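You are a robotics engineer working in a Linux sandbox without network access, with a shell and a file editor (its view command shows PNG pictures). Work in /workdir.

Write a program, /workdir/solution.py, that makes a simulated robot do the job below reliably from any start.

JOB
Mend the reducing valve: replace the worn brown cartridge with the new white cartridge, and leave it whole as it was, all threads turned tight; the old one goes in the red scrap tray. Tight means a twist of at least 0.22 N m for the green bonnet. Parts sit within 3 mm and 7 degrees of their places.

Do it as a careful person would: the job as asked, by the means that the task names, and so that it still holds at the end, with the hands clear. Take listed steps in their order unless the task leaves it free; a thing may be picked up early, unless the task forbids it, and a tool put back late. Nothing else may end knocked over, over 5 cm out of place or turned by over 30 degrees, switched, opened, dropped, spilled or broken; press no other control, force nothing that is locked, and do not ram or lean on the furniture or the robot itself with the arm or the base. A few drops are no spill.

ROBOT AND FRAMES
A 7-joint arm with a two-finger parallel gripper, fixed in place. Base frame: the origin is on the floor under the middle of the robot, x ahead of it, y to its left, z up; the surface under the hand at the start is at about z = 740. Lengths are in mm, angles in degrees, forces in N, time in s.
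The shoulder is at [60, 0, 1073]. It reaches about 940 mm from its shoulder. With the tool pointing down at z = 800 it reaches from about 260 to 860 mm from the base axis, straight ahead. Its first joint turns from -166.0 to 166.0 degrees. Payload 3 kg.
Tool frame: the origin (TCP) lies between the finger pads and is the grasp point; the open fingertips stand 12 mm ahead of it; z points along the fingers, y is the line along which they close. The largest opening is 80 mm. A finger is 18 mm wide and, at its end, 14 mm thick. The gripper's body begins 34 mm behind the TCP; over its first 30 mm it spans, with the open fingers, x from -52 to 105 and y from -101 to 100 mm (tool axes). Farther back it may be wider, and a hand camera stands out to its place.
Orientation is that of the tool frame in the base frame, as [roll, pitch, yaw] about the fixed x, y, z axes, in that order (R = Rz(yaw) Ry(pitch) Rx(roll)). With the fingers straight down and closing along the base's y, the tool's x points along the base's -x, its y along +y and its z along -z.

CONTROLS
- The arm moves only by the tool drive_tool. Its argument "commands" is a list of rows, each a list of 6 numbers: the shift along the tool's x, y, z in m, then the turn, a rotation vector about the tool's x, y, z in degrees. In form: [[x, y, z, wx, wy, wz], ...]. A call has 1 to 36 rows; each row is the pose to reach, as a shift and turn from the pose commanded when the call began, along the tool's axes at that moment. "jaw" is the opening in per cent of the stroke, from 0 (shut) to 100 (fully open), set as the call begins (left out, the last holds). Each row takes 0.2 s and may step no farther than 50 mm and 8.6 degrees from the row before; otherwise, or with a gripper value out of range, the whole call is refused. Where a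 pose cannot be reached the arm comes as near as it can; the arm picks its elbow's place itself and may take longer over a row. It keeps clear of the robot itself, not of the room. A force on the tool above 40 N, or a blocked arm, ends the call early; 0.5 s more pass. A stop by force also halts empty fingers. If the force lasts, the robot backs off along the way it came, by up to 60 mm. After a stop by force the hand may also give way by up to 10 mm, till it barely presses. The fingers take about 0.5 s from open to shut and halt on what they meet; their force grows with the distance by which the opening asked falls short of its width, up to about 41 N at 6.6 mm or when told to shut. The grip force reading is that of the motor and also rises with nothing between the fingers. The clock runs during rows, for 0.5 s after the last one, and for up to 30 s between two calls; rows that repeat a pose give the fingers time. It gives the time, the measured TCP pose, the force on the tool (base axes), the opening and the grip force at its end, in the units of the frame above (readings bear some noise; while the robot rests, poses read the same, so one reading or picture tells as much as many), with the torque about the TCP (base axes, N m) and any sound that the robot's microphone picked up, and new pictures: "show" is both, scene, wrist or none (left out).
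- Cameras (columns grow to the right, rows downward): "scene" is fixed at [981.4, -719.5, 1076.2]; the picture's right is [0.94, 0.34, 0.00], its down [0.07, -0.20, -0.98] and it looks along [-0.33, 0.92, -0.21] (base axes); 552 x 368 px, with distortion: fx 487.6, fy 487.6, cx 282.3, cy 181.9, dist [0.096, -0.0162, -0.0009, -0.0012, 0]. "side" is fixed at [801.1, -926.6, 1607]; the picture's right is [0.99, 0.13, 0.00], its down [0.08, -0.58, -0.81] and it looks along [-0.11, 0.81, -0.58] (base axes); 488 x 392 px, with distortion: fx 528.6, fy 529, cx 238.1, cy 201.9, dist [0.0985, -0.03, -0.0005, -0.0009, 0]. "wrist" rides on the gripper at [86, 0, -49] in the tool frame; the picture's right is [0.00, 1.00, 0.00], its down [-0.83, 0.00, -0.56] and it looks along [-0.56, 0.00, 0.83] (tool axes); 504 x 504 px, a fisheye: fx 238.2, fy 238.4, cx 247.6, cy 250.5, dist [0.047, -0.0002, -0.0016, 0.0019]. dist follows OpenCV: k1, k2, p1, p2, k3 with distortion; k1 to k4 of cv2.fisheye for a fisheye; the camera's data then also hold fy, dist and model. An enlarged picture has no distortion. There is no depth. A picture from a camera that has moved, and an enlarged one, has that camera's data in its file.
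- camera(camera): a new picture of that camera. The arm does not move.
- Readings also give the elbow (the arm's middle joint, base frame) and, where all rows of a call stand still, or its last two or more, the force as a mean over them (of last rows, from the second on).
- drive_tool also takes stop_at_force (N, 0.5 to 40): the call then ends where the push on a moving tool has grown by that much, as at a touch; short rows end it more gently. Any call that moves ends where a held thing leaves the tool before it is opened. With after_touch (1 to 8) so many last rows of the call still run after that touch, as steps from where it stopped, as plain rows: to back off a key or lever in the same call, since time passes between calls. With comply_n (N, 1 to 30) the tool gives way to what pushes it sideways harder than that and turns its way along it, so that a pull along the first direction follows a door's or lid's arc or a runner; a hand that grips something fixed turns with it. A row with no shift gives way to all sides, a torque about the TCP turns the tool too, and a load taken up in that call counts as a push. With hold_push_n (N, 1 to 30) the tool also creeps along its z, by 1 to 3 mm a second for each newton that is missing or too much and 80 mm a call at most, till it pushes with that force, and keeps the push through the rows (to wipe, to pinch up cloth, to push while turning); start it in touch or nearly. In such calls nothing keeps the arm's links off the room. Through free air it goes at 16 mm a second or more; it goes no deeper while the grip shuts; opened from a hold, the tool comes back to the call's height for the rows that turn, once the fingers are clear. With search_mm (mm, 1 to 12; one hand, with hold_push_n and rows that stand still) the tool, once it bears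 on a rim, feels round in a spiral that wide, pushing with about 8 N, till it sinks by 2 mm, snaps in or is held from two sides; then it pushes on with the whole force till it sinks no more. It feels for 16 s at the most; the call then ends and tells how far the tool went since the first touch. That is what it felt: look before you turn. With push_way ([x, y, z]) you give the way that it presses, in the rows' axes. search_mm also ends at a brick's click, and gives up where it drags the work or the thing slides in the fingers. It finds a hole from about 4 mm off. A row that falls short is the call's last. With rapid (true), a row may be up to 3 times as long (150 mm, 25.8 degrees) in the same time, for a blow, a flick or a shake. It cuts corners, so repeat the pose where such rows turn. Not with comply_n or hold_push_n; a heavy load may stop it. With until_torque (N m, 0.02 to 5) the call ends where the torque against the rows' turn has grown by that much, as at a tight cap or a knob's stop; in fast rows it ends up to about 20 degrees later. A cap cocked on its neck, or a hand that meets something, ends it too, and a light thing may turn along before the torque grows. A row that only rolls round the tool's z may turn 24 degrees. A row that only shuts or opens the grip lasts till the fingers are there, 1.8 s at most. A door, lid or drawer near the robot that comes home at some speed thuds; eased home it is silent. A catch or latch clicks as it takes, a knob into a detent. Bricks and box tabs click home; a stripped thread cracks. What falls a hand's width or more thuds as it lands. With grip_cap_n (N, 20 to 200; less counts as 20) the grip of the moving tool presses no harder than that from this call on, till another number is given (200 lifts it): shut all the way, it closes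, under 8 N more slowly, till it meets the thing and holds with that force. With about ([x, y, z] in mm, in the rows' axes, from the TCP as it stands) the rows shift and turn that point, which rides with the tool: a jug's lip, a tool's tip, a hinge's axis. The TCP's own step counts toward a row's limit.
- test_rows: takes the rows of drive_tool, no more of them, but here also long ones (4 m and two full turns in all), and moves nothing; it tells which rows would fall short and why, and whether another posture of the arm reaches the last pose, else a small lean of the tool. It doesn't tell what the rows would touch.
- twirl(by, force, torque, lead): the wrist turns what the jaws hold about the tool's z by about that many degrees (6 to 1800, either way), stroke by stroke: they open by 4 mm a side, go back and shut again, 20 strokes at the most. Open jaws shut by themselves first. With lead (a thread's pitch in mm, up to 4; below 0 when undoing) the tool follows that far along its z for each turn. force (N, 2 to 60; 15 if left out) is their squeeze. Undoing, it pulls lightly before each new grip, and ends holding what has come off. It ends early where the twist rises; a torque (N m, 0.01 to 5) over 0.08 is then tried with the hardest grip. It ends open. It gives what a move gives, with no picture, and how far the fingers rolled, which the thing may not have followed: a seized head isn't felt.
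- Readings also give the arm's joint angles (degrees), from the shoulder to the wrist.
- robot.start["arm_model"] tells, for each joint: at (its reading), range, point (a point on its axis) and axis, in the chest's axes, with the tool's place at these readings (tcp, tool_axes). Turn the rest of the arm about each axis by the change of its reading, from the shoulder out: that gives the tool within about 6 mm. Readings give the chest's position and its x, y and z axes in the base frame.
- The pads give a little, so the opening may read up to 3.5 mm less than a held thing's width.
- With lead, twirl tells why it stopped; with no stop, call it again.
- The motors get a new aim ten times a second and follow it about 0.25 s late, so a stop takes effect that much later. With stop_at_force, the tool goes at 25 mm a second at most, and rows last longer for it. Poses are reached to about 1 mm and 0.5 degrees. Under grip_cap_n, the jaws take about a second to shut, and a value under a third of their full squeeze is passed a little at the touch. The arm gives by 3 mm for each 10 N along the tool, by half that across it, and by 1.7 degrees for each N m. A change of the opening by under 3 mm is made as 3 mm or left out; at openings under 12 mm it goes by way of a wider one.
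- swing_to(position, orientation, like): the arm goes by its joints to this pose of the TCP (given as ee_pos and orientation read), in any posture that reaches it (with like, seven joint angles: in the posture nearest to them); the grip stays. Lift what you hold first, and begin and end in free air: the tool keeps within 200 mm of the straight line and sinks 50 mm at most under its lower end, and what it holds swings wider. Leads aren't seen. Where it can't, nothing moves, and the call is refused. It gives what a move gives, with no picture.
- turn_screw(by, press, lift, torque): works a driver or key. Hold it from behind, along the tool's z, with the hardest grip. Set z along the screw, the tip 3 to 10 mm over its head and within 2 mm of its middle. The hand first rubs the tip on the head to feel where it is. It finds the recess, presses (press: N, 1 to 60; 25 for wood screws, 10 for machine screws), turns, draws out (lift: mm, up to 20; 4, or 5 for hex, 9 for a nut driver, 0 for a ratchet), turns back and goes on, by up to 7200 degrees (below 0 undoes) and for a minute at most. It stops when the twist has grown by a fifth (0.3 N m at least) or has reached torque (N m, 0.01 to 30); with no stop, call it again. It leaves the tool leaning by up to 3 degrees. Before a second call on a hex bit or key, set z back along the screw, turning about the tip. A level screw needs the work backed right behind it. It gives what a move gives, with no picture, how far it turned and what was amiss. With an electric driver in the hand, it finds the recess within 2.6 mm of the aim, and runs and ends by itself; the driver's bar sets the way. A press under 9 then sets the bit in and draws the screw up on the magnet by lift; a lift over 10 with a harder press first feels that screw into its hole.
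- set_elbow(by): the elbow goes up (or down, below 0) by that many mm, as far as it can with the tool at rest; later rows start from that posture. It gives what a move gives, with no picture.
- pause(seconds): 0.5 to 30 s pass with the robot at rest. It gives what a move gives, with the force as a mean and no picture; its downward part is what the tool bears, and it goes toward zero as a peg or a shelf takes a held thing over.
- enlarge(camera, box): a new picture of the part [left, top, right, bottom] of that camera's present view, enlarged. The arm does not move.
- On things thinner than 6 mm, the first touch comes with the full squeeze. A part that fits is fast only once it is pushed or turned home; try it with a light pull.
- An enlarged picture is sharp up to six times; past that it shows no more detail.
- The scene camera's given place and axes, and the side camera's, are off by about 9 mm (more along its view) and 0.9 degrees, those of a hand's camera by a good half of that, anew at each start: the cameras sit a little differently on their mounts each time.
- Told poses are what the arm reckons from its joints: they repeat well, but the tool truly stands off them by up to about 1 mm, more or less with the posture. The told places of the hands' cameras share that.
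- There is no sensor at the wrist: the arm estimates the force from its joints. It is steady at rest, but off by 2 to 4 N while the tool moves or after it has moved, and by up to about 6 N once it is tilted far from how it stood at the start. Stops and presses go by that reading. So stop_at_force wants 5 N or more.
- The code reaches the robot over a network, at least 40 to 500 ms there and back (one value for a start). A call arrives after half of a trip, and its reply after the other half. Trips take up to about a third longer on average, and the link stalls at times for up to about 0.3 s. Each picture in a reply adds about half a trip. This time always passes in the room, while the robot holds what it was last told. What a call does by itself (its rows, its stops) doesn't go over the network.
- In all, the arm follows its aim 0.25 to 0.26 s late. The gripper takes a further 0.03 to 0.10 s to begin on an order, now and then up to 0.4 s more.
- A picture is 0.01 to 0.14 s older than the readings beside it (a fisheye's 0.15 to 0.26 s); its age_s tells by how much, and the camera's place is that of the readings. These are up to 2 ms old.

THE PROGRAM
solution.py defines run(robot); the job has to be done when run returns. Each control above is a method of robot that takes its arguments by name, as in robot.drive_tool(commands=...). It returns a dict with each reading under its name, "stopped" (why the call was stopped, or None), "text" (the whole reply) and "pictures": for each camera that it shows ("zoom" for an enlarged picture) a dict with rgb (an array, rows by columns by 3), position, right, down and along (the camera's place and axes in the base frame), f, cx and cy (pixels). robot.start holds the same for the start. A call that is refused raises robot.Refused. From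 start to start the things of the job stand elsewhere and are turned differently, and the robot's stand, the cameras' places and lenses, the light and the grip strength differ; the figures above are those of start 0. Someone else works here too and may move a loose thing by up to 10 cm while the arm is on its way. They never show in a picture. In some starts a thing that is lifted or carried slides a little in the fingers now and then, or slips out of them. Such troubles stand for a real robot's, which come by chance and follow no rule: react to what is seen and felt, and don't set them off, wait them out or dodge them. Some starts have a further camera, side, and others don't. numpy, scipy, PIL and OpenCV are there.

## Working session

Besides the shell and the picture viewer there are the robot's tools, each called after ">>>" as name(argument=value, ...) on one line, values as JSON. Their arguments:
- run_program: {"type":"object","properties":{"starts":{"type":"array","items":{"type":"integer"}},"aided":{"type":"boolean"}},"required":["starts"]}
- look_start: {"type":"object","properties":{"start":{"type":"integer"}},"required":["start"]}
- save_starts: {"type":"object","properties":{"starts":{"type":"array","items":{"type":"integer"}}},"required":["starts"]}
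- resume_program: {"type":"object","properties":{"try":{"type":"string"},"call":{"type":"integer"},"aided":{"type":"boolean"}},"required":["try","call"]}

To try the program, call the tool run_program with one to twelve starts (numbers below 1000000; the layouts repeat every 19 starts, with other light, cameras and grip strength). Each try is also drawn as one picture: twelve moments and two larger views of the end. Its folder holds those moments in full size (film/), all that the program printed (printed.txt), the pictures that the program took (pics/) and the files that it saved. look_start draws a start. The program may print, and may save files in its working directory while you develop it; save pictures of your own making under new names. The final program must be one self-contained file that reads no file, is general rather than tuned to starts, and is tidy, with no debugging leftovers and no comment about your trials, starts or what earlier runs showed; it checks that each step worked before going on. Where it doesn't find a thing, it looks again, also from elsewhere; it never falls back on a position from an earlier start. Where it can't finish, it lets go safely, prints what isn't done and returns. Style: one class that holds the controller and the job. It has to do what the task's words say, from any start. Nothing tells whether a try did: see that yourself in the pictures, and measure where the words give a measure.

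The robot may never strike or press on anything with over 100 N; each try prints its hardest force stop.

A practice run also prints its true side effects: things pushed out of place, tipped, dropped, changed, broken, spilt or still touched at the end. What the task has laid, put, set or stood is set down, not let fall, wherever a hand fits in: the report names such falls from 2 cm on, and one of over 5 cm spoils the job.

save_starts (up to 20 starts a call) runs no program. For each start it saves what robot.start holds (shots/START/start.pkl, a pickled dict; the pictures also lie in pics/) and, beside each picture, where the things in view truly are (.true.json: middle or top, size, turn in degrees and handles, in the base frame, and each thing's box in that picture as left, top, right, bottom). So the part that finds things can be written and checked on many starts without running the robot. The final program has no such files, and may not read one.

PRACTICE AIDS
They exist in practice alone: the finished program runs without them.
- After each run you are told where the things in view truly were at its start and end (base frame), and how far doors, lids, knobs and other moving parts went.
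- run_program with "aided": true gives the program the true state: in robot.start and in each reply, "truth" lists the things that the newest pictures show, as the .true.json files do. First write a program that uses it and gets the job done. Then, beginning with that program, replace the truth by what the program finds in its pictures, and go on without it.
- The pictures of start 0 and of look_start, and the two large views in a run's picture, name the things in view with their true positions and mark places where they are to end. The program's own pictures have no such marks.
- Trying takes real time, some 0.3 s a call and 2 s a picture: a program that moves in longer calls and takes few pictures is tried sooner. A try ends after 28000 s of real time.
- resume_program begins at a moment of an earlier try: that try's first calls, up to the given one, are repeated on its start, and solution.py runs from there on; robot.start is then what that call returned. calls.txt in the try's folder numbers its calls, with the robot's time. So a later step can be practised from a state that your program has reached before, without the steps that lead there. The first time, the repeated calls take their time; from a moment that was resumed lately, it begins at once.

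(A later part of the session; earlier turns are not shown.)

```bash
cd /workdir && sed -n 420,860p src.py
```

```text
    def view(self, picture, scale=0.63):
        """A picture with its camera's data; scale is the pixels per mm on what it looks at."""
        axes = self.picture_axes(picture)
        eye, rot = np.array(picture['position'], float), axes @ self.sight.T
        return Record(rgb=np.ascontiguousarray(picture['rgb']), eye=eye, axes=axes, pos=eye - rot @ self.eye,
                      rot=rot, gap=self.reading['finger_gap'], centre=np.array([picture['cx'], picture['cy']]),
                      focal=np.array([picture['f'], picture.get('fy', picture['f'])]), dist=picture.get('dist'),
                      scale=scale)

    def camera(self, view, mount=None):
        """The camera's true place and axes, given the error of its mount."""
        mount = self.mount if mount is None else mount
        return view.eye + view.axes @ mount[:3], view.axes @ Rotation.from_rotvec(mount[3:], degrees=True).as_matrix()

    def project(self, view, points, mount=None):
        eye, axes = self.camera(view, mount)
        rays = (points - eye) @ axes
        if view.dist is None:
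            return view.centre + view.focal * rays[..., :2] / rays[..., 2:]
        off_axis = np.linalg.norm(rays[..., :2], axis=-1, keepdims=True) + 1e-9
        angle = np.arctan2(off_axis, rays[..., 2:])
        angle = angle * np.polyval([*view.dist[::-1], 1], angle ** 2)
        return view.centre + view.focal * rays[..., :2] * angle / off_axis

    def in_sight(self, view, points):
        """Which points lie in the picture and are not hidden by the hand."""
        eye = self.eye + self.sight @ self.mount[:3]
        rays = (points - view.pos) @ view.rot - eye
        pixels, size = self.project(view, points), np.array(view.rgb.shape[1::-1])
        seen = (pixels > 3).all(-1) & (pixels < size - 4).all(-1) & (-rays[..., 0] < 4 * rays[..., 2])
        if view.dist is not None:
            seen &= np.linalg.norm(pixels - view.centre, axis=-1) < 0.5 * size[0]
        for x in (10, 0, -10):
            share = (x - eye[0]) / np.minimum(rays[..., 0], -1e-6)
            y, z = np.abs(eye[1] + share * rays[..., 1]), eye[2] + share * rays[..., 2]
            seen &= (share > 1) | (z > FINGERTIP + 1) | (y < view.gap / 2 - 1) | (y > view.gap / 2 + 16 + (12 - z) / 2)
        return seen

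    @staticmethod
    def sample(image, pixels):
        flat = pixels.reshape(-1, pixels.shape[-2], 2).astype(np.float32)
        values = cv2.remap(image, flat[..., 0], flat[..., 1], cv2.INTER_LINEAR, borderMode=cv2.BORDER_REPLICATE)
        return values.reshape(pixels.shape[:-1] + image.shape[2:])

    def snapshot(self):
        return self.view(self.robot.camera(camera='wrist')['pictures']['wrist'])

    def zoom(self, centre, size):
        """An enlarged picture of the region of that size round a point."""
        whole = self.view(self.lens)
        whole.eye, whole.axes = self.tcp + self.tcp_rot @ self.eye, self.tcp_rot @ self.sight
        limit, distance = np.array(whole.rgb.shape[1::-1]), np.linalg.norm(centre - whole.eye)
        half = int(np.clip(whole.focal[0] * size / 2 / distance, 42, 0.3 * limit.min()))
        x, y = np.clip(self.project(whole, centre), half, limit - half).astype(int).tolist()
        picture = self.robot.enlarge(camera='wrist', box=[x - half, y - half, x + half, y + half])['pictures']['zoom']
        return self.prepare(self.view(picture, picture['f'] / distance))

    def prepare(self, view, colour=None):
        """A copy of the view with the run of its edges and of fine stripes; with a colour, only near that colour."""
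        def blur(image, width):
            return cv2.GaussianBlur(image, (0, 0), width * view.scale)

        def doubled_angles(image):
            down, right = np.gradient(image * view.scale, axis=(0, 1))
            return np.dstack([(right ** 2 - down ** 2).sum(2), 2 * (right * down).sum(2)])

        def levelled(field, noise):
            return np.float32(field / (np.linalg.norm(field, axis=2, keepdims=True) + noise) * near)

        lab, near = cv2.GaussianBlur(np.float32(cv2.cvtColor(view.rgb, cv2.COLOR_RGB2LAB)), (0, 0), 1.0), 1.0
        if colour:
            off = cv2.distanceTransform(np.uint8(self.colour(view, colour) < 0.5), cv2.DIST_L2, 3) / view.scale
            near = np.clip((12 if colour == 'light' else 6) - off, 0, 3)[..., None] / 3
        return Record(**{**vars(view), 'lab': lab, 'edges': levelled(doubled_angles(blur(lab, 0.9)), 12),
                         'stripes': levelled(blur(doubled_angles(lab[..., :1]), 0.7), 60)})

    def colour(self, view, name):
        """Mask of the pixels of that colour; light and dark are judged against the surroundings."""
        smooth = cv2.GaussianBlur(view.rgb, (0, 0), 0.7)
        hue, saturation, value = cv2.split(cv2.cvtColor((smooth / self.grey).astype(np.float32), cv2.COLOR_RGB2HSV))
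        if name in HUES:
            middle, tolerance, least = HUES[name]
            mask = (np.abs(self.nearest_turn(hue, middle) - middle) < tolerance) & (saturation > least) & (value > .25)
        elif name in ('light', 'dark'):
            contrast = smooth.max(2) / (cv2.medianBlur(smooth.max(2), min(2 * int(40 * view.scale) + 1, 255)) + 1.0)
            mask = (contrast > 1.3) & (saturation < .25) if name == 'light' else contrast < .75
        else:
            mask = (saturation < .25) & (value > 1.45) if name == 'white' else (saturation < .14) & (value > .35)
        return mask.astype(np.float32)

    # ---- fitting round parts to pictures

    def outline(self, view, shape, foot, axes, spacing=1.5):
        """Points and tangents, in the part's own axes, of the edges that the camera sees."""
        eye = (self.camera(view)[0] - foot) @ axes
        bearing, distance = np.arctan2(eye[1], eye[0]), np.hypot(*eye[:2])
        section = np.zeros((800, 160), np.uint8)
        points, tangents = [], []
        for profile in shape.profiles:
            cv2.fillPoly(section, [np.round(4 * (profile + [0, 10])).astype(np.int32)], 1)
            for (radius, low), (next_radius, high) in zip(profile, np.roll(profile, -1, 0)):
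                if radius > 0:
                    a = np.linspace(0, 2 * np.pi, int(6 * radius / spacing) + 6, endpoint=False)
                    points.append(np.c_[radius * np.cos(a), radius * np.sin(a), low + 0 * a])
                    tangents.append(np.c_[-np.sin(a), np.cos(a), 0 * a])
                if 0 < radius == next_radius < distance and not shape.coiled:
                    z = np.arange(low + 1, high, spacing)
                    for a in bearing + np.arccos(radius / distance) * np.array([-1, 1]):
                        points.append([radius * np.cos(a), radius * np.sin(a), 0] + np.outer(z, UP))
                        tangents.append(np.tile(UP, (len(z), 1)))
        section[:, :2] = section[:, 2:3]
        section = cv2.erode(section, np.ones((3, 3), np.uint8))
        points, tangents = np.vstack(points), np.vstack(tangents)
        toward = (eye - points) / np.linalg.norm(eye - points, axis=1, keepdims=True)
        ray = points[:, None] + toward[:, None] * np.r_[0.8:16:0.8, 16:110:2][:, None]
        rows = np.clip(np.round(4 * (ray[..., 2] + 10)), 0, 799).astype(int)
        columns = np.clip(np.round(4 * np.hypot(ray[..., 0], ray[..., 1])), 0, 159).astype(int)
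        seen = ~section[rows, columns].any(1) & self.in_sight(view, foot + points @ axes.T)
        return points[seen], tangents[seen]

    def edge_pixels(self, view, points, tangents, mount=None):
        """Where edges lie in the picture, and their normals there."""
        pixels = self.project(view, points, mount)
        along = self.project(view, points + 0.1 * tangents, mount) - pixels
        return pixels, along[:, ::-1] * [1, -1] / (np.linalg.norm(along, axis=1, keepdims=True) + 1e-9)

    def scan(self, view, shape, foot, axes, shifts):
        """(score, shift) of the shift that lays the part's edges best on those of the picture."""
        points, tangents = self.outline(view, shape, foot, axes, spacing=4)
        if len(points) < 15:
            return 0.0, np.zeros(3)
        points = foot + points @ axes.T
        _, normals = self.edge_pixels(view, points, tangents @ axes.T)
        doubled = np.c_[normals[:, 0] ** 2 - normals[:, 1] ** 2, 2 * normals[:, 0] * normals[:, 1]]
        field = view.stripes if shape.coiled else view.edges
        agreement = (self.sample(field, self.project(view, points + shifts[:, None])) * doubled).sum(2)
        scores = (np.maximum(agreement, 0) ** 3).mean(1)
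        return float(scores.max()), shifts[scores.argmax()]

    def match(self, view, pixels, normals, spread):
        """For each edge point, the offset along its normal to the likeliest edge, and a weight."""
        offsets = np.arange(-int(3 * spread) - 3, int(3 * spread) + 3.1, 0.5)
        across = pixels[:, None] + normals[:, None] * offsets[:, None]
        line = sum(self.sample(view.lab, across + side * normals[:, None, ::-1] * [1, -1]) for side in (-1.5, 0, 1.5))
        slope, offsets = np.linalg.norm(line[:, 4:] - line[:, :-4], axis=2) / 6, offsets[3:-3]
        before, here, after = slope[:, :-2], slope[:, 1:-1], slope[:, 2:]
        weight = (here >= before) * (here > after) * here ** 2 / (here ** 2 + 9) * np.exp(-(offsets / spread) ** 2 / 2)
        finer = np.clip(0.5 * (before - after) / np.minimum(before - 2 * here + after, -1e-6), -0.5, 0.5)
        best = np.arange(len(pixels)), weight.argmax(1)
        return (offsets + 0.5 * finer)[best], weight[best]

    def climb(self, views, shape, pose, start, sigma):
        """The fit for coils, whose lines run the right way all over the part but at no fixed places."""
        def score(values):
            return np.mean([self.scan(view, shape, *pose(values)[:2], np.zeros((1, 3)))[0] for view in views])

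        values = np.array(start, float)
        for share in (0.4, 0.3, 0.2, 0.15, 0.1, 0.05):
            for step in share * np.diag(sigma):
                values = max((values, values + step, values - step), key=score)
        return values, float(score(values))

    def fit(self, views, shape, pose, start, sigma, prior=None, widths=(1.0, 0.7, 0.5, 0.35, 0.3)):
        """Refine the values that pose() turns into (foot, axes, mount); gives them and the share of edges met."""
        if shape.coiled:
            return self.climb(views, shape, pose, start, sigma)
        values, stiffness = np.array(start, float), 1 / np.array(sigma, float) ** 2
        prior = values.copy() if prior is None else prior
        for width in widths:
            normal, pull, scores = np.diag(stiffness), (prior - values) * stiffness, np.zeros(len(views))
            foot, axes, mount = pose(values)
            varied = [pose(values + change) for change in 0.01 * np.eye(len(values))]
            for index, view in enumerate(views):
                points, tangents = self.outline(view, shape, foot, axes)
                if len(points) < 30:
                    continue
                pixels, normals = self.edge_pixels(view, foot + points @ axes.T, tangents @ axes.T, mount)
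                offsets, weights = self.match(view, pixels, normals, width * view.scale)
                slopes = np.array([((self.project(view, f + points @ a.T, m) - pixels) * normals).sum(1)
                                   for f, a, m in varied]) / 0.01
                weighted = slopes * weights / (2 * width * view.scale) ** 2
                normal, pull = normal + weighted @ slopes.T, pull + weighted @ offsets
                scores[index] = weights.mean()
            values = values + np.linalg.solve(normal, pull)
        return values, float(scores.mean())

    @staticmethod
    def lattice(*spans):
        """All sums of the multiples -count..count of each (step, count)."""
        shifts = np.zeros((1, 3))
        for step, count in spans:
            shifts = (shifts[:, None] + np.outer(np.arange(-count, count + 1), step)).reshape(-1, 3)
        return shifts

    def sight_in(self, views, shape, foot, axes, reach, step=1.5):
        """(score, foot) from a scan of each view; the lines of sight through the best matches are crossed."""
        level = self.lattice(((step, 0, 0), int(reach / step)), ((0, step, 0), int(reach / step)))
        middle = foot + axes[:, 2] * np.vstack(shape.profiles)[:, 1].mean()
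        normal, pull, scores = np.diag([1e-9, 1e-9, 1e-5]), np.zeros(3), []
        for view in views:
            score, shift = self.scan(view, shape, foot, axes, level)
            ray = middle + shift - self.camera(view)[0]
            across = (np.eye(3) - np.outer(ray, ray) / (ray @ ray)) * score ** 3
            normal, pull, scores = normal + across, pull + across @ shift, scores + [score]
        return np.mean(scores), foot + np.linalg.solve(normal, pull)

    def locate(self, views, shape, foot, axis=UP, reach=14):
        """(foot, score) of a thing with that axis near that foot; its height is fitted too, given several views."""
        axes = self.frame(axis)
        return self.fit(views, shape, lambda values: (values, axes, None),
                        self.sight_in(views, shape, foot, axes, reach)[1], [3, 3, 3 if len(views) > 1 else 0.01])

    def refine(self, views, part, foot, axis, reach):
        """(score, foot, axis) of the part's pose that fits the views best, near the one given."""
        axes, half = self.frame(axis), part.height / 2

        def pose(values):
            turned = axes @ Rotation.from_rotvec([*values[3:], 0], degrees=True).as_matrix()
            return values[:3] - half * turned[:, 2], turned, None

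        middle = self.sight_in(views, part, foot, axes, reach)[1] + half * axis
        values, score = self.fit(views, part, pose, [*middle, 0, 0], [5, 5, 5, 10, 10],
                                 widths=(2, 1.5, 1, 1, 0.7, 0.5, 0.35, 0.3))
        foot, axes, _ = pose(values)
        if part.name in EITHER_WAY_UP and axes[2, 2] < 0:
            return score, foot + part.height * axes[:, 2], -axes[:, 2]
        return score, foot, axes[:, 2]

    def is_possible(self, part, foot, axis):
        """Whether the part, in that pose, is over the open table and sunk neither into that nor into other parts."""
        points = self.skin(part, foot, axis, 4)
        solids = [(body, self.point(self.valve), UP) for body in (BODY, [(0, 10), (27, 10), (27, 56), (0, 56)])]
        solids += [(other.profile, self.point(self.valve, other.seat), UP) for other in self.stack]
        solids += [(other.profile, other.foot, other.axis) for other in self.placed() if other is not part]
        for profile, base, way in solids:
            section = zip(np.linalg.norm(np.cross(points - base, way), axis=1), (points - base) @ way)
            if any(cv2.pointPolygonTest(np.float32(profile), point, True) > 3 for point in section):
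                return False
        return points[:, 2].min() > self.floor - 14 and self.read_chart(self.table, points[None, :, :2]).mean() > 0.3

    def any_pose(self, views, part, middle):
        """(score, foot, axis) of the part near that point, however it lies."""
        views, half = [self.prepare(view, part.colour) for view in views], part.height / 2
        best = (0.0, middle, UP)

        def consider(centre, axis, reach):
            pose = self.refine(views, part, centre - half * axis, axis, reach)
            return pose if pose[0] > best[0] and self.is_possible(part, *pose[1:]) else best

        for axis in (UP,) if part.name in EITHER_WAY_UP else (UP, -UP):
            best = consider(middle, axis, 24)
        if best[0] < 0.55:
            rough = []
            for slope in range(15, 91 if part.name in EITHER_WAY_UP else 166, 15):
                for heading in np.linspace(0, 360, int(28 * np.sin(np.radians(slope))), endpoint=False):
                    axes = self.axes(heading, slope)
                    score, foot = self.sight_in(views, part, middle - half * axes[:, 2], axes, 24, step=2.4)
                    rough.append((score, foot + half * axes[:, 2], axes[:, 2]))
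            for _, centre, axis in sorted(rough, key=lambda pose: -pose[0])[:8]:
                best = consider(centre, axis, 9)
            for heading in range(0, 720, 90):
                _, foot, axis = best
                best = consider(foot + half * axis, self.frame(axis) @ self.axes(heading, 4)[:, 2], 5)
        return best

    def look_at_hold(self, pushed):
        """Measure how far the part has slid along its axis in the fingers; only a push can have moved it up."""
        part, (foot, axis) = self.held, self.held_pose(self.tcp, self.tcp_rot)
        view = self.zoom(foot + axis * part.height / 2, 1.25 * max(2 * part.radius, 0.8 * part.height) + 12)
        (foot, axis), axes = self.held_pose(view.pos, view.rot), self.frame(axis)
        _, shift = self.scan(view, part, foot, axes, np.outer(np.arange(-SLIDE, 9, 0.5), axis))
        (slide,), score = self.fit([view], part, lambda values: (foot + values[0] * axis, axes, None),
                                   [shift @ axis], [3], np.zeros(1))
        if score > 0.25 and (slide < 0 or pushed):
            self.hold.foot = self.hold.foot + slide * self.hold.axis

    # ---- the layout

    def overview(self, distance, azimuths):
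        """Whole pictures from high over the board."""
        views = []
        self.rise((1120 if self.valve is None else self.floor + 220) - self.pos[2], step=36)
        for azimuth in azimuths:
            self.travel(self.axes(azimuth) @ [distance, 0, 1120] + SHOULDER * [1, 1, 0], azimuth, opening=0)
            views.append(self.snapshot())
        return views

    def look_round(self, centre, size, height):
        """Enlarged pictures of a point from three sides, with the TCP that far over it."""
        views, azimuth = [], self.azimuth(centre)
        for turn in (-70, 50, 170) if self.yaw < azimuth + 50 else (170, 50, -70):
            self.hover(self.within_reach(centre + height * UP), azimuth + turn, opening=80)
            views.append(self.zoom(centre, size))
        return views

    def chart(self, views, colour, height, blur=0.0):
        """Map over the grid of the share of views in which the point at that height has that colour."""
        points = np.dstack([self.grid, np.full(self.grid.shape[:2], self.floor + height)])
        seen = [self.in_sight(view, points) for view in views]
        votes = sum(self.sample(self.colour(view, colour), self.project(view, points)) * mask
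                    for view, mask in zip(views, seen))
        share = (votes / np.maximum(sum(seen), 1)).astype(np.float32)
        return cv2.GaussianBlur(share, (0, 0), blur / CELL) if blur else share

    def peak(self, chart):
        best = np.unravel_index(chart.argmax(), chart.shape)
        return self.grid[best].copy(), chart[best]

    def read_chart(self, chart, places):
        return self.sample(chart.astype(np.float32), ((places - self.grid[0, 0]) / CELL)[..., ::-1])

    def spot_valve(self, views):
        """Rough place of the whole valve: the red knob over the green bonnet."""
        self.grey = np.median(np.vstack([view.rgb[60:300, 100:400].reshape(-1, 3) for view in views]), axis=0)
        place, strength = self.peak(self.chart(views, 'red', 168, 8) * self.chart(views, 'green', 95, 12))
        return place if strength > 0.15 else None

    def valve_shape(self):
        """The valve's body and those parts on it that have no play to speak of."""
        fitted = [part.profile + [0, part.seat] for part in self.stack if part.name not in WOBBLY]
        return Record(profiles=[np.array(BODY, float), *fitted], coiled=False)

    def solve_mount(self, views):
        """Find the valve's axis and the error of the camera's mount together, from views all round."""
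        shape, foot, seen = self.valve_shape(), self.point(self.valve), []
        for view in views:
            depth = (foot + 150 * UP - view.eye) / np.linalg.norm(foot + 150 * UP - view.eye)
            across = np.cross(depth, view.axes[:, 0])
            box = self.lattice((1.6 * view.axes[:, 0], 20), (1.6 * across, 20), (5 * depth, 5))
            seen.append(self.scan(view, shape, foot, np.eye(3), box)[1])
        design = np.vstack([np.hstack([np.eye(3)[:, :2], -view.axes]) for view in views])
        start = [*np.linalg.lstsq(design, np.ravel(seen), rcond=None)[0], 0, 0, 0]
        values, score = self.fit(views, shape, lambda v: (foot + [v[0], v[1], 0], np.eye(3), v[2:]), start,
                                 [20, 20, 5, 5, 8, .6, .6, .6], np.zeros(8), (2, 1.5, 1, 1, .7, .5, .4, .3, .3))
        if score > 0.4:
            self.valve, self.mount = self.valve + values[:2], values[2:]
        return score > 0.4

    def calibrate(self):
        """Look at the valve from all sides, then touch its knob to learn the true heights."""
        views = []
        for turn, height in ((-60, 215), (15, 255), (90, 215), (165, 240)):
            self.travel(self.point(self.valve, height), self.azimuth(self.valve) + turn, opening=80)
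            views.append(self.zoom(self.point(self.valve, 138), 135))
        if not self.solve_mount(views):
            return False
        top = self.stack_top() + FINGERTIP
        self.travel(self.point(self.valve, top + 20), self.azimuth(self.valve) + 45, opening=0)
        touched = self.lower(self.floor + top - 10, slow=20)
        if touched:
            error = self.tcp[2] - self.floor - top
            self.floor += error
            self.mount[:3] -= error * self.sight[2]
        self.rise(25)
        return touched

    def map_valve(self, views):
        """Find the line of the valve's clamps and pipes, and the gauge's side; follow the valve if it was moved."""
        clamps, brass = self.chart(views, 'green', 50, 6), self.chart(views, 'brass', 45, 6)
        places = self.valve + self.lattice(((4, 0, 0), 30), ((0, 4, 0), 30))[:, None, :2]
        scores = np.array([self.read_chart(clamps, places + line * [[-95], [95]]).min(1)
                           * self.read_chart(brass, places + line * [[-60], [-45], [45], [60]]).mean(1)
                           for line in (self.axes(heading)[:2, 0] for heading in range(0, 180, 2))])
        best = scores.max(0).argmax()
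        if scores[:, len(places) // 2].max() > 0.4 * scores.max():
            best = len(places) // 2
        self.valve, turn = places[best, 0], self.axes(2 * scores[:, best].argmax())[:2, :2]
        dial = self.read_chart(self.chart(views, 'light', 38, 6), self.valve + turn[:, 1] * [[-60], [60]])
        self.fittings = np.array(FITTINGS, float)
        self.fittings[:, :2] = self.fittings[:, :2] @ turn.T * (1 if dial[0] > dial[1] else -1)

    def map_board(self, views):
        """Chart the bare board inside the table's teal rim."""
        rim = cv2.morphologyEx(np.uint8(self.chart(views, 'teal', -9) > 0.6), cv2.MORPH_OPEN, np.ones((3, 3)))
        rim[self.apart(self.grid, self.valve) > 700] = 0
        if rim.sum() < 200:
            return False
        beyond = self.valve + self.axes(self.azimuth(self.valve))[:2, 0] * 450
        rim[self.apart(self.grid, np.minimum(beyond, self.grid[-1, -1])) < 5] = 1
        self.table = cv2.fillConvexPoly(np.zeros_like(rim), cv2.convexHull(cv2.findNonZero(rim)), 1) > 0
        board = self.chart(views, 'grey', 0)
        self.map_leaflet(self.chart(views, 'white', 0) * self.table, board)
        self.room = cv2.distanceTransform(cv2.medianBlur(np.uint8(board * self.table > 0.3), 5), cv2.DIST_L2, 5) * CELL
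        return True

    def map_leaflet(self, paper, board):
        """Find the leaflet, which leans back from its foot: a line with paper behind it and bare board before it."""
        def lines(heading):
            back, side = self.axes(heading)[:2, :2].T
            places = self.valve + steps[:, None, None] * back + steps[:, None] * side
            edge = self.read_chart(paper, places + 5 * back) * self.read_chart(board - paper, places - 5 * back)
            return cv2.blur(edge, (int(LEAFLET / CELL), 3), borderType=cv2.BORDER_CONSTANT)

        steps, self.leaflet = np.arange(-550, 550, CELL), np.zeros((0, 4))
        heading = max(self.azimuth(self.valve) + np.arange(-80, 81), key=lambda heading: lines(heading).max())
        scores, (back, side) = lines(heading), self.axes(heading)[:2, :2].T
        if scores.max() > 0.2:
            row = scores.max(1).argmax()
            front, middles = self.valve + steps[row] * back, steps[scores[row] > 0.985 * scores.max()]
            low, high = middles.min() - LEAFLET / 2, middles.max() + LEAFLET / 2
            self.leaflet = np.array([[*(front + back * (8 + 0.42 * height) + side * along), 10, height + 20]
                                     for height in range(0, 261, 40) for along in np.linspace(low, high, 32)])
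            behind, along = (self.grid - front) @ back, (self.grid - front) @ side
            self.table &= (behind < -5) | (along < low - 15) | (along > high + 15)

    def spot_tray(self, views):
        """Find the middle of the tray by its outline, as what lies in it hides some of its red."""
        red = np.uint8(self.chart(views, 'red', 18, 3) * self.table > 0.5)
        for outline in cv2.findContours(red, cv2.RETR_EXTERNAL, cv2.CHAIN_APPROX_SIMPLE)[0]:
            patch = cv2.moments(cv2.convexHull(outline))
            if patch['m00'] * CELL ** 2 > 11000:
                self.tray = self.grid[0, 0] + CELL * np.array([patch['m01'], patch['m10']]) / patch['m00']
                return True
        return False

    def look_at_tray(self):
        """Follow the tray if it has been moved."""
        for _ in range(3):
            before, yaw = self.tray, self.azimuth(self.tray) + 90
            self.hover(self.point(self.tray + self.axes(yaw)[:2, 0] * 50, 190), yaw)
            if not self.spot_tray([self.snapshot()]):
                self.survey()
            if self.apart(self.tray, before) < 20:
                return

    def explore(self):
        """Find the valve, the tray and the new cartridge, from further places if need be."""
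        for lookout in LOOKOUTS:
            views = self.overview(*lookout)
            self.valve = self.spot_valve(views)
            if self.valve is not None and self.calibrate() and self.map_board(views) and self.spot_tray(views):
                self.map_valve(views)
                self.find(self.parts['new'], views)
                self.first_views = views
                return
        raise LookupError('the valve and the tray were not found')

    def survey(self, lookout=LOOKOUTS[0]):
        """Look over the board again, for things may have been moved."""
        views, before = self.overview(*lookout), self.valve
```

```bash
cd /workdir && sed -n 860,1340p src.py
```

```text
        views, before = self.overview(*lookout), self.valve
        self.spot_tray(views)
        self.map_valve(views)
        if self.apart(self.valve, before) > 0:
            self.measure_valve()
        return views

    def measure_valve(self, views=None):
        """Take the valve's axis from views all round; tell whether it was seen."""
        middle = self.point(self.valve, max(self.stack_top() - 40, 70))
        foot, score = self.locate(views or self.look_round(middle, 120, 85), self.valve_shape(), self.point(self.valve))
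        seen = score > 0.4 and abs(foot[2] - self.floor) < 2.5
        self.valve = foot[:2] if seen else self.valve
        return seen

    def check_valve(self):
        """Make sure, from where the hand is, that the valve is where it was."""
        shape = self.valve_shape()
        view = self.zoom(self.point(self.valve, max(np.vstack(shape.profiles)[:, 1].max() - 35, 72)), 100)
        foot, score = self.locate([view], shape, self.point(self.valve))
        if score < 0.25 or self.apart(foot, self.valve) > 2.5:
            before, pose = self.valve, (self.pos, self.yaw, self.lean)
            if not self.measure_valve():
                self.survey()
            if self.apart(self.valve, before) > 3:
                raise RuntimeError('the valve has been moved')
            self.travel(*pose)

    # ---- finding parts

    def sightings(self, views, part):
        """Points on the table or the valve that show the part's colour, the likeliest first."""
        levels = 0.6 * min(part.height, 2 * part.radius + 10) + np.array([0, 25, 55])
        charts = np.array([self.chart(views, part.colour, level, 7) for level in levels]) * self.table
        charts[1:] *= 0.8 * (self.apart(self.grid, self.valve) < 130)
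        known = [(*other.foot[:2], other.radius) for other in self.placed()]
        if self.first_views is None:
            charts *= 0.1 + self.chart(views, 'dark', 22, 14)
            known = self.obstacles()[:, :3]
        else:
            usual = np.array([self.chart(self.first_views, part.colour, level, 7) for level in levels])
            charts = np.maximum(charts - 1.2 * usual, 0.1 * charts)
        taken = np.zeros_like(self.table)
        for post in np.array(known):
            taken |= self.apart(self.grid, post) < post[2] + 8
        charts[:, taken] *= 0.1
        points = []
        while len(points) < 4 and charts.max() > 0.02:
            level = charts.max(axis=(1, 2)).argmax()
            points.append(self.point(self.peak(charts[level])[0], levels[level]))
            charts[:, self.apart(self.grid, points[-1]) < 20 + part.size / 2] = 0
        return points

    def examine(self, part, middle):
        """(score, foot, axis) of the part, from a close look at a point; standing where it should counts extra."""
        views = self.look_round(middle, part.size + 55, max(part.size / 2 + 40, 60))
        score, foot, axis = self.any_pose(views, part, middle)
        if abs(foot[2] - self.floor) < 2.5 and self.slope(axis) < 5:
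            return score + 0.1, self.point(foot), UP
        if self.apart(middle, self.valve) < 5 and part.name not in ('new', 'worn', 'bonnet'):
            self.measure_valve(views)
        return score + 0.1 * self.on_seat(part, foot, axis), foot, axis

    def find(self, part, views=None):
        """Search for a part: where it should be, then wherever its colour shows and on top of the valve."""
        best = (0, None, UP) if part.hint is None else self.examine(part, part.hint)
        self.shaken |= best[0] < SURE
        for lookout, enough in zip(LOOKOUTS, (SURE, SURE - 0.04, SURE - 0.08)):
            points = self.sightings(views or self.survey(lookout), part) if best[0] < SURE else []
            for point in [*points[:2], self.point(self.valve, part.seat + part.height / 2), *points[2:]]:
                if best[0] < SURE:
                    best = max(best, self.examine(part, point), key=lambda pose: pose[0])
            if best[0] >= enough:
                part.foot, part.axis, part.hint = *best[1:], None
                return
            views = part.hint = None
        raise LookupError(f'the {part.label} was not found')

    def confirm(self, part, yaw, lean=0.0):
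        """Correct a loose part's place by a look from right above; it counts as lost if it is not there."""
        for _ in range(3):
            middle = part.foot + part.axis * part.height / 2
            self.hover(middle + (part.size / 2 + 35) * UP, yaw, lean, min(part.width + PLAY + 10, 80))
            foot, score = self.locate([self.zoom(middle, part.size + 40)], part, part.foot, part.axis)
            if score < 0.27:
                part.foot, part.hint = None, middle
                raise RuntimeError(f'the {part.label} is not at its place')
            moved, part.foot = self.apart(foot, part.foot), foot
            if moved < 4:
                return

    def take_stock(self):
        """After a bump, look where the valve and the tray are, and the one loose part that is tall: the bonnet."""
        self.bumped, bonnet = False, self.parts['bonnet']
        views = self.survey()
        if bonnet.foot is not None:
            bonnet.foot = None
            bonnet.hint = next(iter(self.sightings(views, bonnet)), None)

    def on_seat(self, part, foot, axis):
        over = foot[2] - self.floor - part.seat
        aside, slope = (4, 9) if part.fit == 'push' else (2.8, 5)  # the cartridge is levelled as it is pressed home
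        return (self.apart(foot + axis * part.height / 2, self.valve) < aside and self.slope(axis) < slope
                and -2.5 < over < (2.5 if part.fit == 'loose' else part.entry))

    def astray(self, part):
        """Whether a loose part is anywhere but in its place: the tray for the worn one, else upright on the board."""
        middle = part.foot + part.axis * part.height / 2
        if part.name == 'worn':
            return self.apart(middle, self.tray) > 45 or part.foot[2] + self.underside(part, part.axis) > self.floor + 9
        return self.slope(part.axis) > 5 or part.foot[2] > self.floor + 2.5 or self.apart(middle, self.valve) < 70

    # ---- handling parts

    def take(self, part, grasp):
        """Sink over a part whose pose is known, feeling for what may be in the way, and grip it."""
        foot, axis, pos, yaw, lean = part.foot, part.axis, part.foot + grasp.offset, grasp.yaw, grasp.lean
        self.hover(pos, yaw, lean, grasp.opening)
        self.line_up(self.pos, yaw, lean)
        above, part.foot, part.hint = self.pos[2], None, foot + axis * part.height / 2
        self.bumped = self.lower(pos[2], slow=4 if grasp.rating > 4 and not lean else 200) and self.pos[2] > pos[2] + 3
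        if self.bumped or not self.grip(part, grasp.width if grasp.square else None):
            self.jaws(grasp.opening)
            self.rise(above - self.pos[2], step=8)
            raise RuntimeError(f'the fingers missed the {part.label}')
        rot, part.hint, part.missed, self.snapped = self.tool_axes(yaw, lean), None, [], False
        tilt = self.nearest_turn(lean + grasp.square * self.heading((axis @ self.axes(yaw))[::-2]), 0)
        # Square jaws centre the part and turn its axis into their plane.
        foot, axis = np.array([foot - self.tcp, axis]) @ rot * [1, not grasp.square, 1]
        self.hold = Record(foot=foot, axis=axis / np.linalg.norm(axis), lean=tilt, origin=(pos, yaw, lean),
                           proper=grasp.proper and abs(tilt) < 5)

    def pick(self, part):
        """Take a loose part up, from wherever it lies; a taller one that is in the way is taken first."""
        posts = self.obstacles(skip=part)
        grasp = self.best_grasp(part, posts)
        if part.name in EITHER_WAY_UP and self.slope(part.axis) > 60:
            flipped = Record(**{**vars(part), 'foot': part.foot + part.height * part.axis, 'axis': -part.axis})
            other = self.best_grasp(flipped, posts)
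            if other.rating > grasp.rating:
                grasp, part.foot, part.axis = other, flipped.foot, flipped.axis
        for other in self.placed() if grasp.rating < -10 else ():
            if (other.height > part.size and other.name != 'worn' and self.apart(other.foot, part.foot) < BERTH
                    and self.best_grasp(part, posts[self.apart(posts, other.foot) > 1]).rating > grasp.rating + 10):
                self.crowded = part
                return self.pick(other)
        if grasp.rating == -np.inf:
            raise LookupError(f'the {part.label} lies out of reach')
        part.missed.append(np.array([grasp.yaw, grasp.lean]))
        on_valve = self.apart(part.foot, self.valve) < 25 and part.foot[2] > self.floor + 50
        if not on_valve:
            self.confirm(part, grasp.yaw, grasp.lean)
        screwed = (part.fit == 'thread' and self.on_seat(part, part.foot, part.axis)
                   and part.foot[2] < self.floor + part.seat + THREAD - 1.5)
        self.take(part, grasp)
        if screwed:
            self.unscrew()
        self.rise(22, step=2 if on_valve else 8)
        if on_valve:
            self.rise(self.carry_pose(self.point(self.valve, self.stack_top() + 16), self.yaw, self.lean)[0][2]
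                      - self.pos[2], step=8)

    def pull_off(self, part):
        """Take the topmost part off the valve."""
        self.hover(self.point(self.valve, self.stack_top() + 42), self.azimuth(self.valve) + 45, 0, part.width + PLAY)
        self.check_valve()
        self.stack.pop()
        part.foot, part.axis = self.point(self.valve, part.seat), UP
        self.pick(part)

    def set_down(self, ground, yaw, lean):
        """Lower the held part onto that point until it touches, and let go."""
        part, (pos, *_) = self.held, self.carry_pose(ground, yaw, lean)
        self.hover(pos + 35 * UP, yaw, lean)
        if not self.lower(pos[2] - 18, slow=28) or self.pos[2] > pos[2] + SLIDE:
            self.bumped = True
            self.rise(50)
            raise RuntimeError(f'the {part.label} found no level ground')
        self.release()
        self.rise(ground[2] + part.size + 25 - self.pos[2], step=12)
        if self.slope(self.tool_axes(yaw, lean) @ self.hold.axis) > 4:
            part.hint = ground + min(part.height, 2 * part.radius) / 2 * UP
        else:
            part.foot, part.axis = ground, UP
            self.confirm(part, yaw, lean)

    def standing_lean(self, ground):
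        """The lean that brings the held part nearest to upright with the hand clear of the ground."""
        for lean in np.linspace(np.clip(self.hold.lean, -65, 45), 0, 30):
            pos = self.carry_pose(ground, 0, lean)[0]
            pos[2] = max(pos[2], ground[2] + FINGERTIP + 2)
            if self.clearance(pos, 0, lean, self.opening, np.zeros((0, 4))) > 10:
                break
        slope = self.hold.lean - lean
        topples = 25 < abs(slope) < 90 and self.held.height > 2.5 * self.held.radius
        return self.hold.lean - 90 * np.sign(slope) if topples else lean

    def room_at(self, ground, lean, posts):
        """(room, yaw) of the best way to set the held part down on that point."""
        def room(yaw, lean, loaded=False):
            reached = self.reachable(pos, yaw, lean)
            return self.clearance(pos, yaw, lean, self.opening + PLAY, posts, loaded) if reached else -np.inf

        best, slope = (-np.inf, 0), self.hold.lean - lean
        for yaw in self.azimuth(ground) + np.array(sorted(range(-90, 181, 15), key=lambda turn: abs(turn - 45))):
            pos = self.carry_pose(ground, yaw, lean)[0]
            pos[2] = max(pos[2], ground[2] + FINGERTIP + 5)
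            gap = room(yaw, lean, loaded=True)
            if gap > best[0] and abs(slope) > 25:   # left lying, it has to be taken again from the side of its top
                same, opposite = (min(LEANS), max(LEANS))[::1 if slope > 0 else -1]
                gap = min(gap, max(3, room(yaw, same), room(yaw - 180, opposite), room(yaw + 180, opposite)))
            best = (gap, yaw) if gap > best[0] else best
            if best[0] >= 16:
                break
        return best

    def park(self):
        """Stand the held part on a bare spot near the valve, where it is in the way of no other."""
        part, new, posts = self.held, self.parts['new'], self.obstacles()
        lean = self.standing_lean(self.point(self.valve))
        spread = part.radius if self.hold.proper else part.size / 2 + 15
        places, room = self.grid[::5, ::5].reshape(-1, 2), self.room[::5, ::5].ravel()
        usable = (np.abs(self.apart(places, SHOULDER) - 560) < REACH - 570) & (room > part.radius + 8)
        if self.crowded and self.crowded.foot is not None:
            usable &= self.apart(places, self.crowded.foot) > BERTH
        places, room = places[usable], room[usable]
        apart = (self.apart(places[:, None], posts) - posts[:, 2]).min(1) - spread
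        cost = self.apart(places, self.valve) - 2 * np.minimum(room - spread, 45) - 2 * np.minimum(apart, 45)
        best = (2, None, None)
        for place in [places[index] for index in np.argsort(cost) if apart[index] > 10]:
            room, yaw = self.room_at(self.point(place), lean, posts)
            if room > best[0] and not self.hold.proper:  # it has to be taken again, with upright fingers
                grasp = self.best_grasp(Record(**{**vars(part), 'foot': self.point(place), 'axis': UP}), posts)
                room = min(room, max(3, grasp.rating + 6))
            if room > best[0] and new.foot is not None:
                around = np.vstack([self.obstacles(skip=new), [*place, part.radius, self.floor + part.height]])
                ratings = [self.best_grasp(new, some).rating for some in (around, around[:-1])]
                room -= 3 * (ratings[1] - ratings[0])
            best = (room, place, yaw) if room > best[0] else best
            if best[0] >= 16:
                break
        if best[1] is None:
            raise RuntimeError(f'there is no room to set the {part.label} down')
        room, self.room = self.room, self.room * (self.apart(self.grid, best[1]) > 40)  # shunned if it fails
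        self.set_down(self.point(best[1]), best[2], lean)
        self.room, self.shaken, self.crowded = room, True, None

    def scrap(self):
        """Put the held part into the tray, with a look at where that is before and after."""
        self.look_at_tray()
        posts, ground = self.obstacles(), self.point(self.tray, 4)
        lean = self.standing_lean(self.point(self.tray, -26))
        self.set_down(ground, self.room_at(ground, lean, posts[self.apart(posts, ground) > 1])[1], lean)
        self.look_at_tray()

    def stroke(self, turn, step=20.0, **options):
        """Turn the held bonnet, following its thread; a positive turn undoes it."""
        shares = np.arange(1, np.ceil(abs(turn) / step) + 1) / np.ceil(abs(turn) / step)
        return self.drive([(self.pos + share * turn / 360 * PITCH * UP, self.yaw + share * turn, 0.0)
                           for share in [*shares, 1]], **options)

    def regrip(self, yaw):
        """Take the bonnet on its thread again at another yaw; gives the place that it draws the hand to."""
        bonnet, height = self.held, self.pos[2]
        self.release()
        self.follow([[*self.valve, height, turn, 0] for turn in (self.yaw, yaw)])
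        if not self.grip(bonnet, bonnet.width):
            bonnet.hint = self.point(self.valve, bonnet.seat + bonnet.height / 2)
            self.jaws(bonnet.width + PLAY)
            raise RuntimeError('the fingers missed the bonnet on its thread')
        return self.tcp[:2]

    def recentre(self, gripped):
        """Half a turn carries the hand round the thread's axis, which thus lies midway."""
        self.valve = self.valve + 0.5 * ((gripped + self.tcp[:2]) / 2 - self.valve)

    def unscrew(self):
        """Turn the bonnet until it lifts off."""
        for done in range(210, int(THREAD / PITCH + 2) * 360, 210):
            gripped, ease = self.regrip(self.azimuth(self.valve) - 60), 30 * (done == 210)
            if ease and not self.stroke(ease, step=3) or not self.stroke(210 - ease):
                break
            height = self.pos[2]
            if done < THREAD / PITCH * 360:
                self.recentre(gripped)
            elif self.lower(height + 10, force=8, slow=0):
                self.go([*self.pos[:2], height])
            else:
                return
        self.let_go()
        raise RuntimeError('the bonnet does not come off its thread')

    def screw_home(self, left):
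        """Turn the bonnet down, by about that many degrees; tell whether the twist showed it to be tight."""
        idle = [0.0]
        for _ in range(12):
            first = self.azimuth(self.valve) + 150
            gripped, fast = self.regrip(first), np.clip(left - 80, 0, 210)
            free = not fast or self.stroke(-fast, until_torque=FIRM)
            idle += [self.reading['moment'][2]] * free
            free = free and (fast == 210 or self.stroke(fast - 210, step=3, until_torque=TWIST))
            left -= first - self.yaw
            if free:
                self.recentre(gripped)
                continue
            twists = [0.0]
            while len(twists) <= 12 and twists[-1] < FIRM:
                self.stroke(-1.5)
                twists.append(self.reading['moment'][2] - np.median(idle))
            if twists[-1] >= FIRM or np.mean(twists[-6:]) > TWIST:
                return True
        return False

    def seat(self, part):
        """Lower the held part onto the valve and let go once it is guided; after a miss, try a little aside."""
        yaw, over = self.azimuth(self.valve) + 45, self.stack_top()
        self.travel(*self.carry_pose(self.point(self.valve, over + 16), yaw))
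        self.check_valve()
        aim = self.valve + self.spring_offset * (part.name == 'cup')
        # The thread and the snap draw their parts in hard, so those are let go just short of them.
        depth, force = {'loose': (5, 7), 'push': (12, 25), 'thread': (-2 * THREAD, 7), 'snap': (-3, 20)}[part.fit]
        for aside in ((0, 0), (1.5, 0), (-1.5, 0), (0, 1.5), (0, -1.5)):
            if abs(self.reading['finger_gap'] - self.opening) > 2:  # it has turned in the fingers
                self.hold.proper = False
                break
            self.look_at_hold(pushed=any(aside))
            self.line_up(*self.carry_pose(self.point(aim + self.axes(yaw)[:2, :2] @ aside, over + 5), yaw))
            home = self.carry_pose(self.point(aim, part.seat), yaw)[0][2]
            self.lower(home - depth, force, slow=100)
            if self.tcp[2] < home + part.entry:
                self.release()
                part.hint = self.point(aim, part.seat + part.height / 2 + THREAD * (part.fit == 'thread'))
                return
            self.rise(self.carry_pose(self.point(aim, over + 16), yaw)[0][2] - self.pos[2], step=4)
        self.park()
        raise RuntimeError(f'the {part.label} did not go onto the valve')

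    def press(self, part):
        """Push a part home with the fingertips, the cartridge crosswise on its flange; tell whether it is down."""
        face, opening, cross = (FLANGE, 35, 90) if part.fit == 'push' else (part.height, 0, 0)
        home, over = self.point(self.valve, part.seat + face + FINGERTIP), part.foot[2] - self.floor - part.seat
        for force, turn in ((28, 0), (34, cross), (39, 0)):
            self.hover(home + (over + 15) * UP, self.azimuth(self.valve) + 45 + turn, opening=opening)
            self.line_up(self.pos, self.yaw, 0.0)
            self.lower(home[2] - 16, force, slow=over + 20, step=1.2)
            over = self.tcp[2] - home[2]
            self.rise(10)
            if abs(over) < 1.2 and (turn if cross else self.snapped):
                break
        return abs(over) < 2

    def secure(self, part):
        """Make fast a part that sits on its seat, and count it as fitted."""
        middle, over = self.point(self.valve, part.seat + part.height / 2), part.foot[2] - self.floor - part.seat
        self.spring_offset = part.foot[:2] + part.axis[:2] * part.height - self.valve
        done = part.fit in ('loose', 'thread') or self.press(part)
        if part.fit == 'thread':
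            part.foot, part.axis = self.point(self.valve, part.seat + over), UP
            self.take(part, self.best_grasp(part, self.obstacles(skip=part)))
            done = self.screw_home(THREAD / PITCH * 360 * (over > THREAD - 2))
            self.release()
            score, foot, _ = self.examine(part, middle)
            done = done and score > 0.35 and foot[2] < self.floor + part.seat + 2.5
        part.foot, part.hint = None, None if done else middle
        if not done:
            raise RuntimeError(f'the {part.label} is not home')
        self.stack.append(part)
        self.shaken = False

    # ---- the job

    def step(self):
        """Do what the state of things asks for next; tell whether there was anything left to do."""
        worn, top = self.parts['worn'], self.stack[-1] if self.stack else None
        missing = [self.parts[name] for name in ['new'] + ABOVE_CARTRIDGE][len(self.stack):]
        due = missing[0] if missing and worn not in self.stack else None
        loose = [part for part in self.parts.values() if part not in self.stack and part is not self.held]
        lost = [part for part in loose if part.foot is None]
        astray = [part for part in self.placed() if self.astray(part)]
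        unsure = self.shaken and top and top.name in WOBBLY  # it has to be seen again before it is covered
        if self.bumped:
            self.take_stock()
        elif self.held is worn:
            self.scrap()
        elif self.held:
            self.seat(due) if self.held is due and self.hold.proper and not lost and not unsure else self.park()
        elif lost:
            self.find(lost[0])
        elif due and self.on_seat(due, due.foot, due.axis) and not (unsure and due.fit == 'thread'):
            self.secure(due)
        elif astray:
            self.shaken = True
            self.pick(max(astray, key=lambda part: part.foot[2]))
        elif worn in self.stack:
            self.pull_off(top)
        elif unsure:
            self.stack.pop().hint = self.point(self.valve, top.seat + top.height / 2)
        elif due:
            self.pick(due)
        else:
            return False
        return True

    def work(self):
        """Take the valve apart and put it together again, one step after the other and over setbacks."""
        setbacks = 0
        for _ in range(150):
            try:
                if not self.step():
                    return
            except (RuntimeError, self.robot.Refused) as setback:
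                print(f'Setback: {setback}.')
                self.shaken, setbacks = True, setbacks + 1
                if setbacks > 14:
                    raise
        raise RuntimeError('the job makes no headway')

    def withdraw(self):
        """Put what is still held back where it came from, and lift the hand clear."""
        try:
            if self.held:
                self.hover(*self.hold.origin)
                self.let_go()
            self.rise(self.floor + 280 - self.pos[2])
        except (RuntimeError, self.robot.Refused) as failure:
            print(f'The hand could not be lifted clear: {failure}.')

    def run(self):
        try:
            self.explore()
            self.work()
            print('Done: the new cartridge is in, the valve is whole and tight, and the worn one is in the tray.')
        except Exception as failure:
            left = [part.label for part in self.parts.values() if (part in self.stack) == (part.name == 'worn')]
            print(f'Not done, as {failure}. Not yet in place: {", ".join(left)}.')
        self.withdraw()


def run(robot):
    ValveRepair(robot).run()
```

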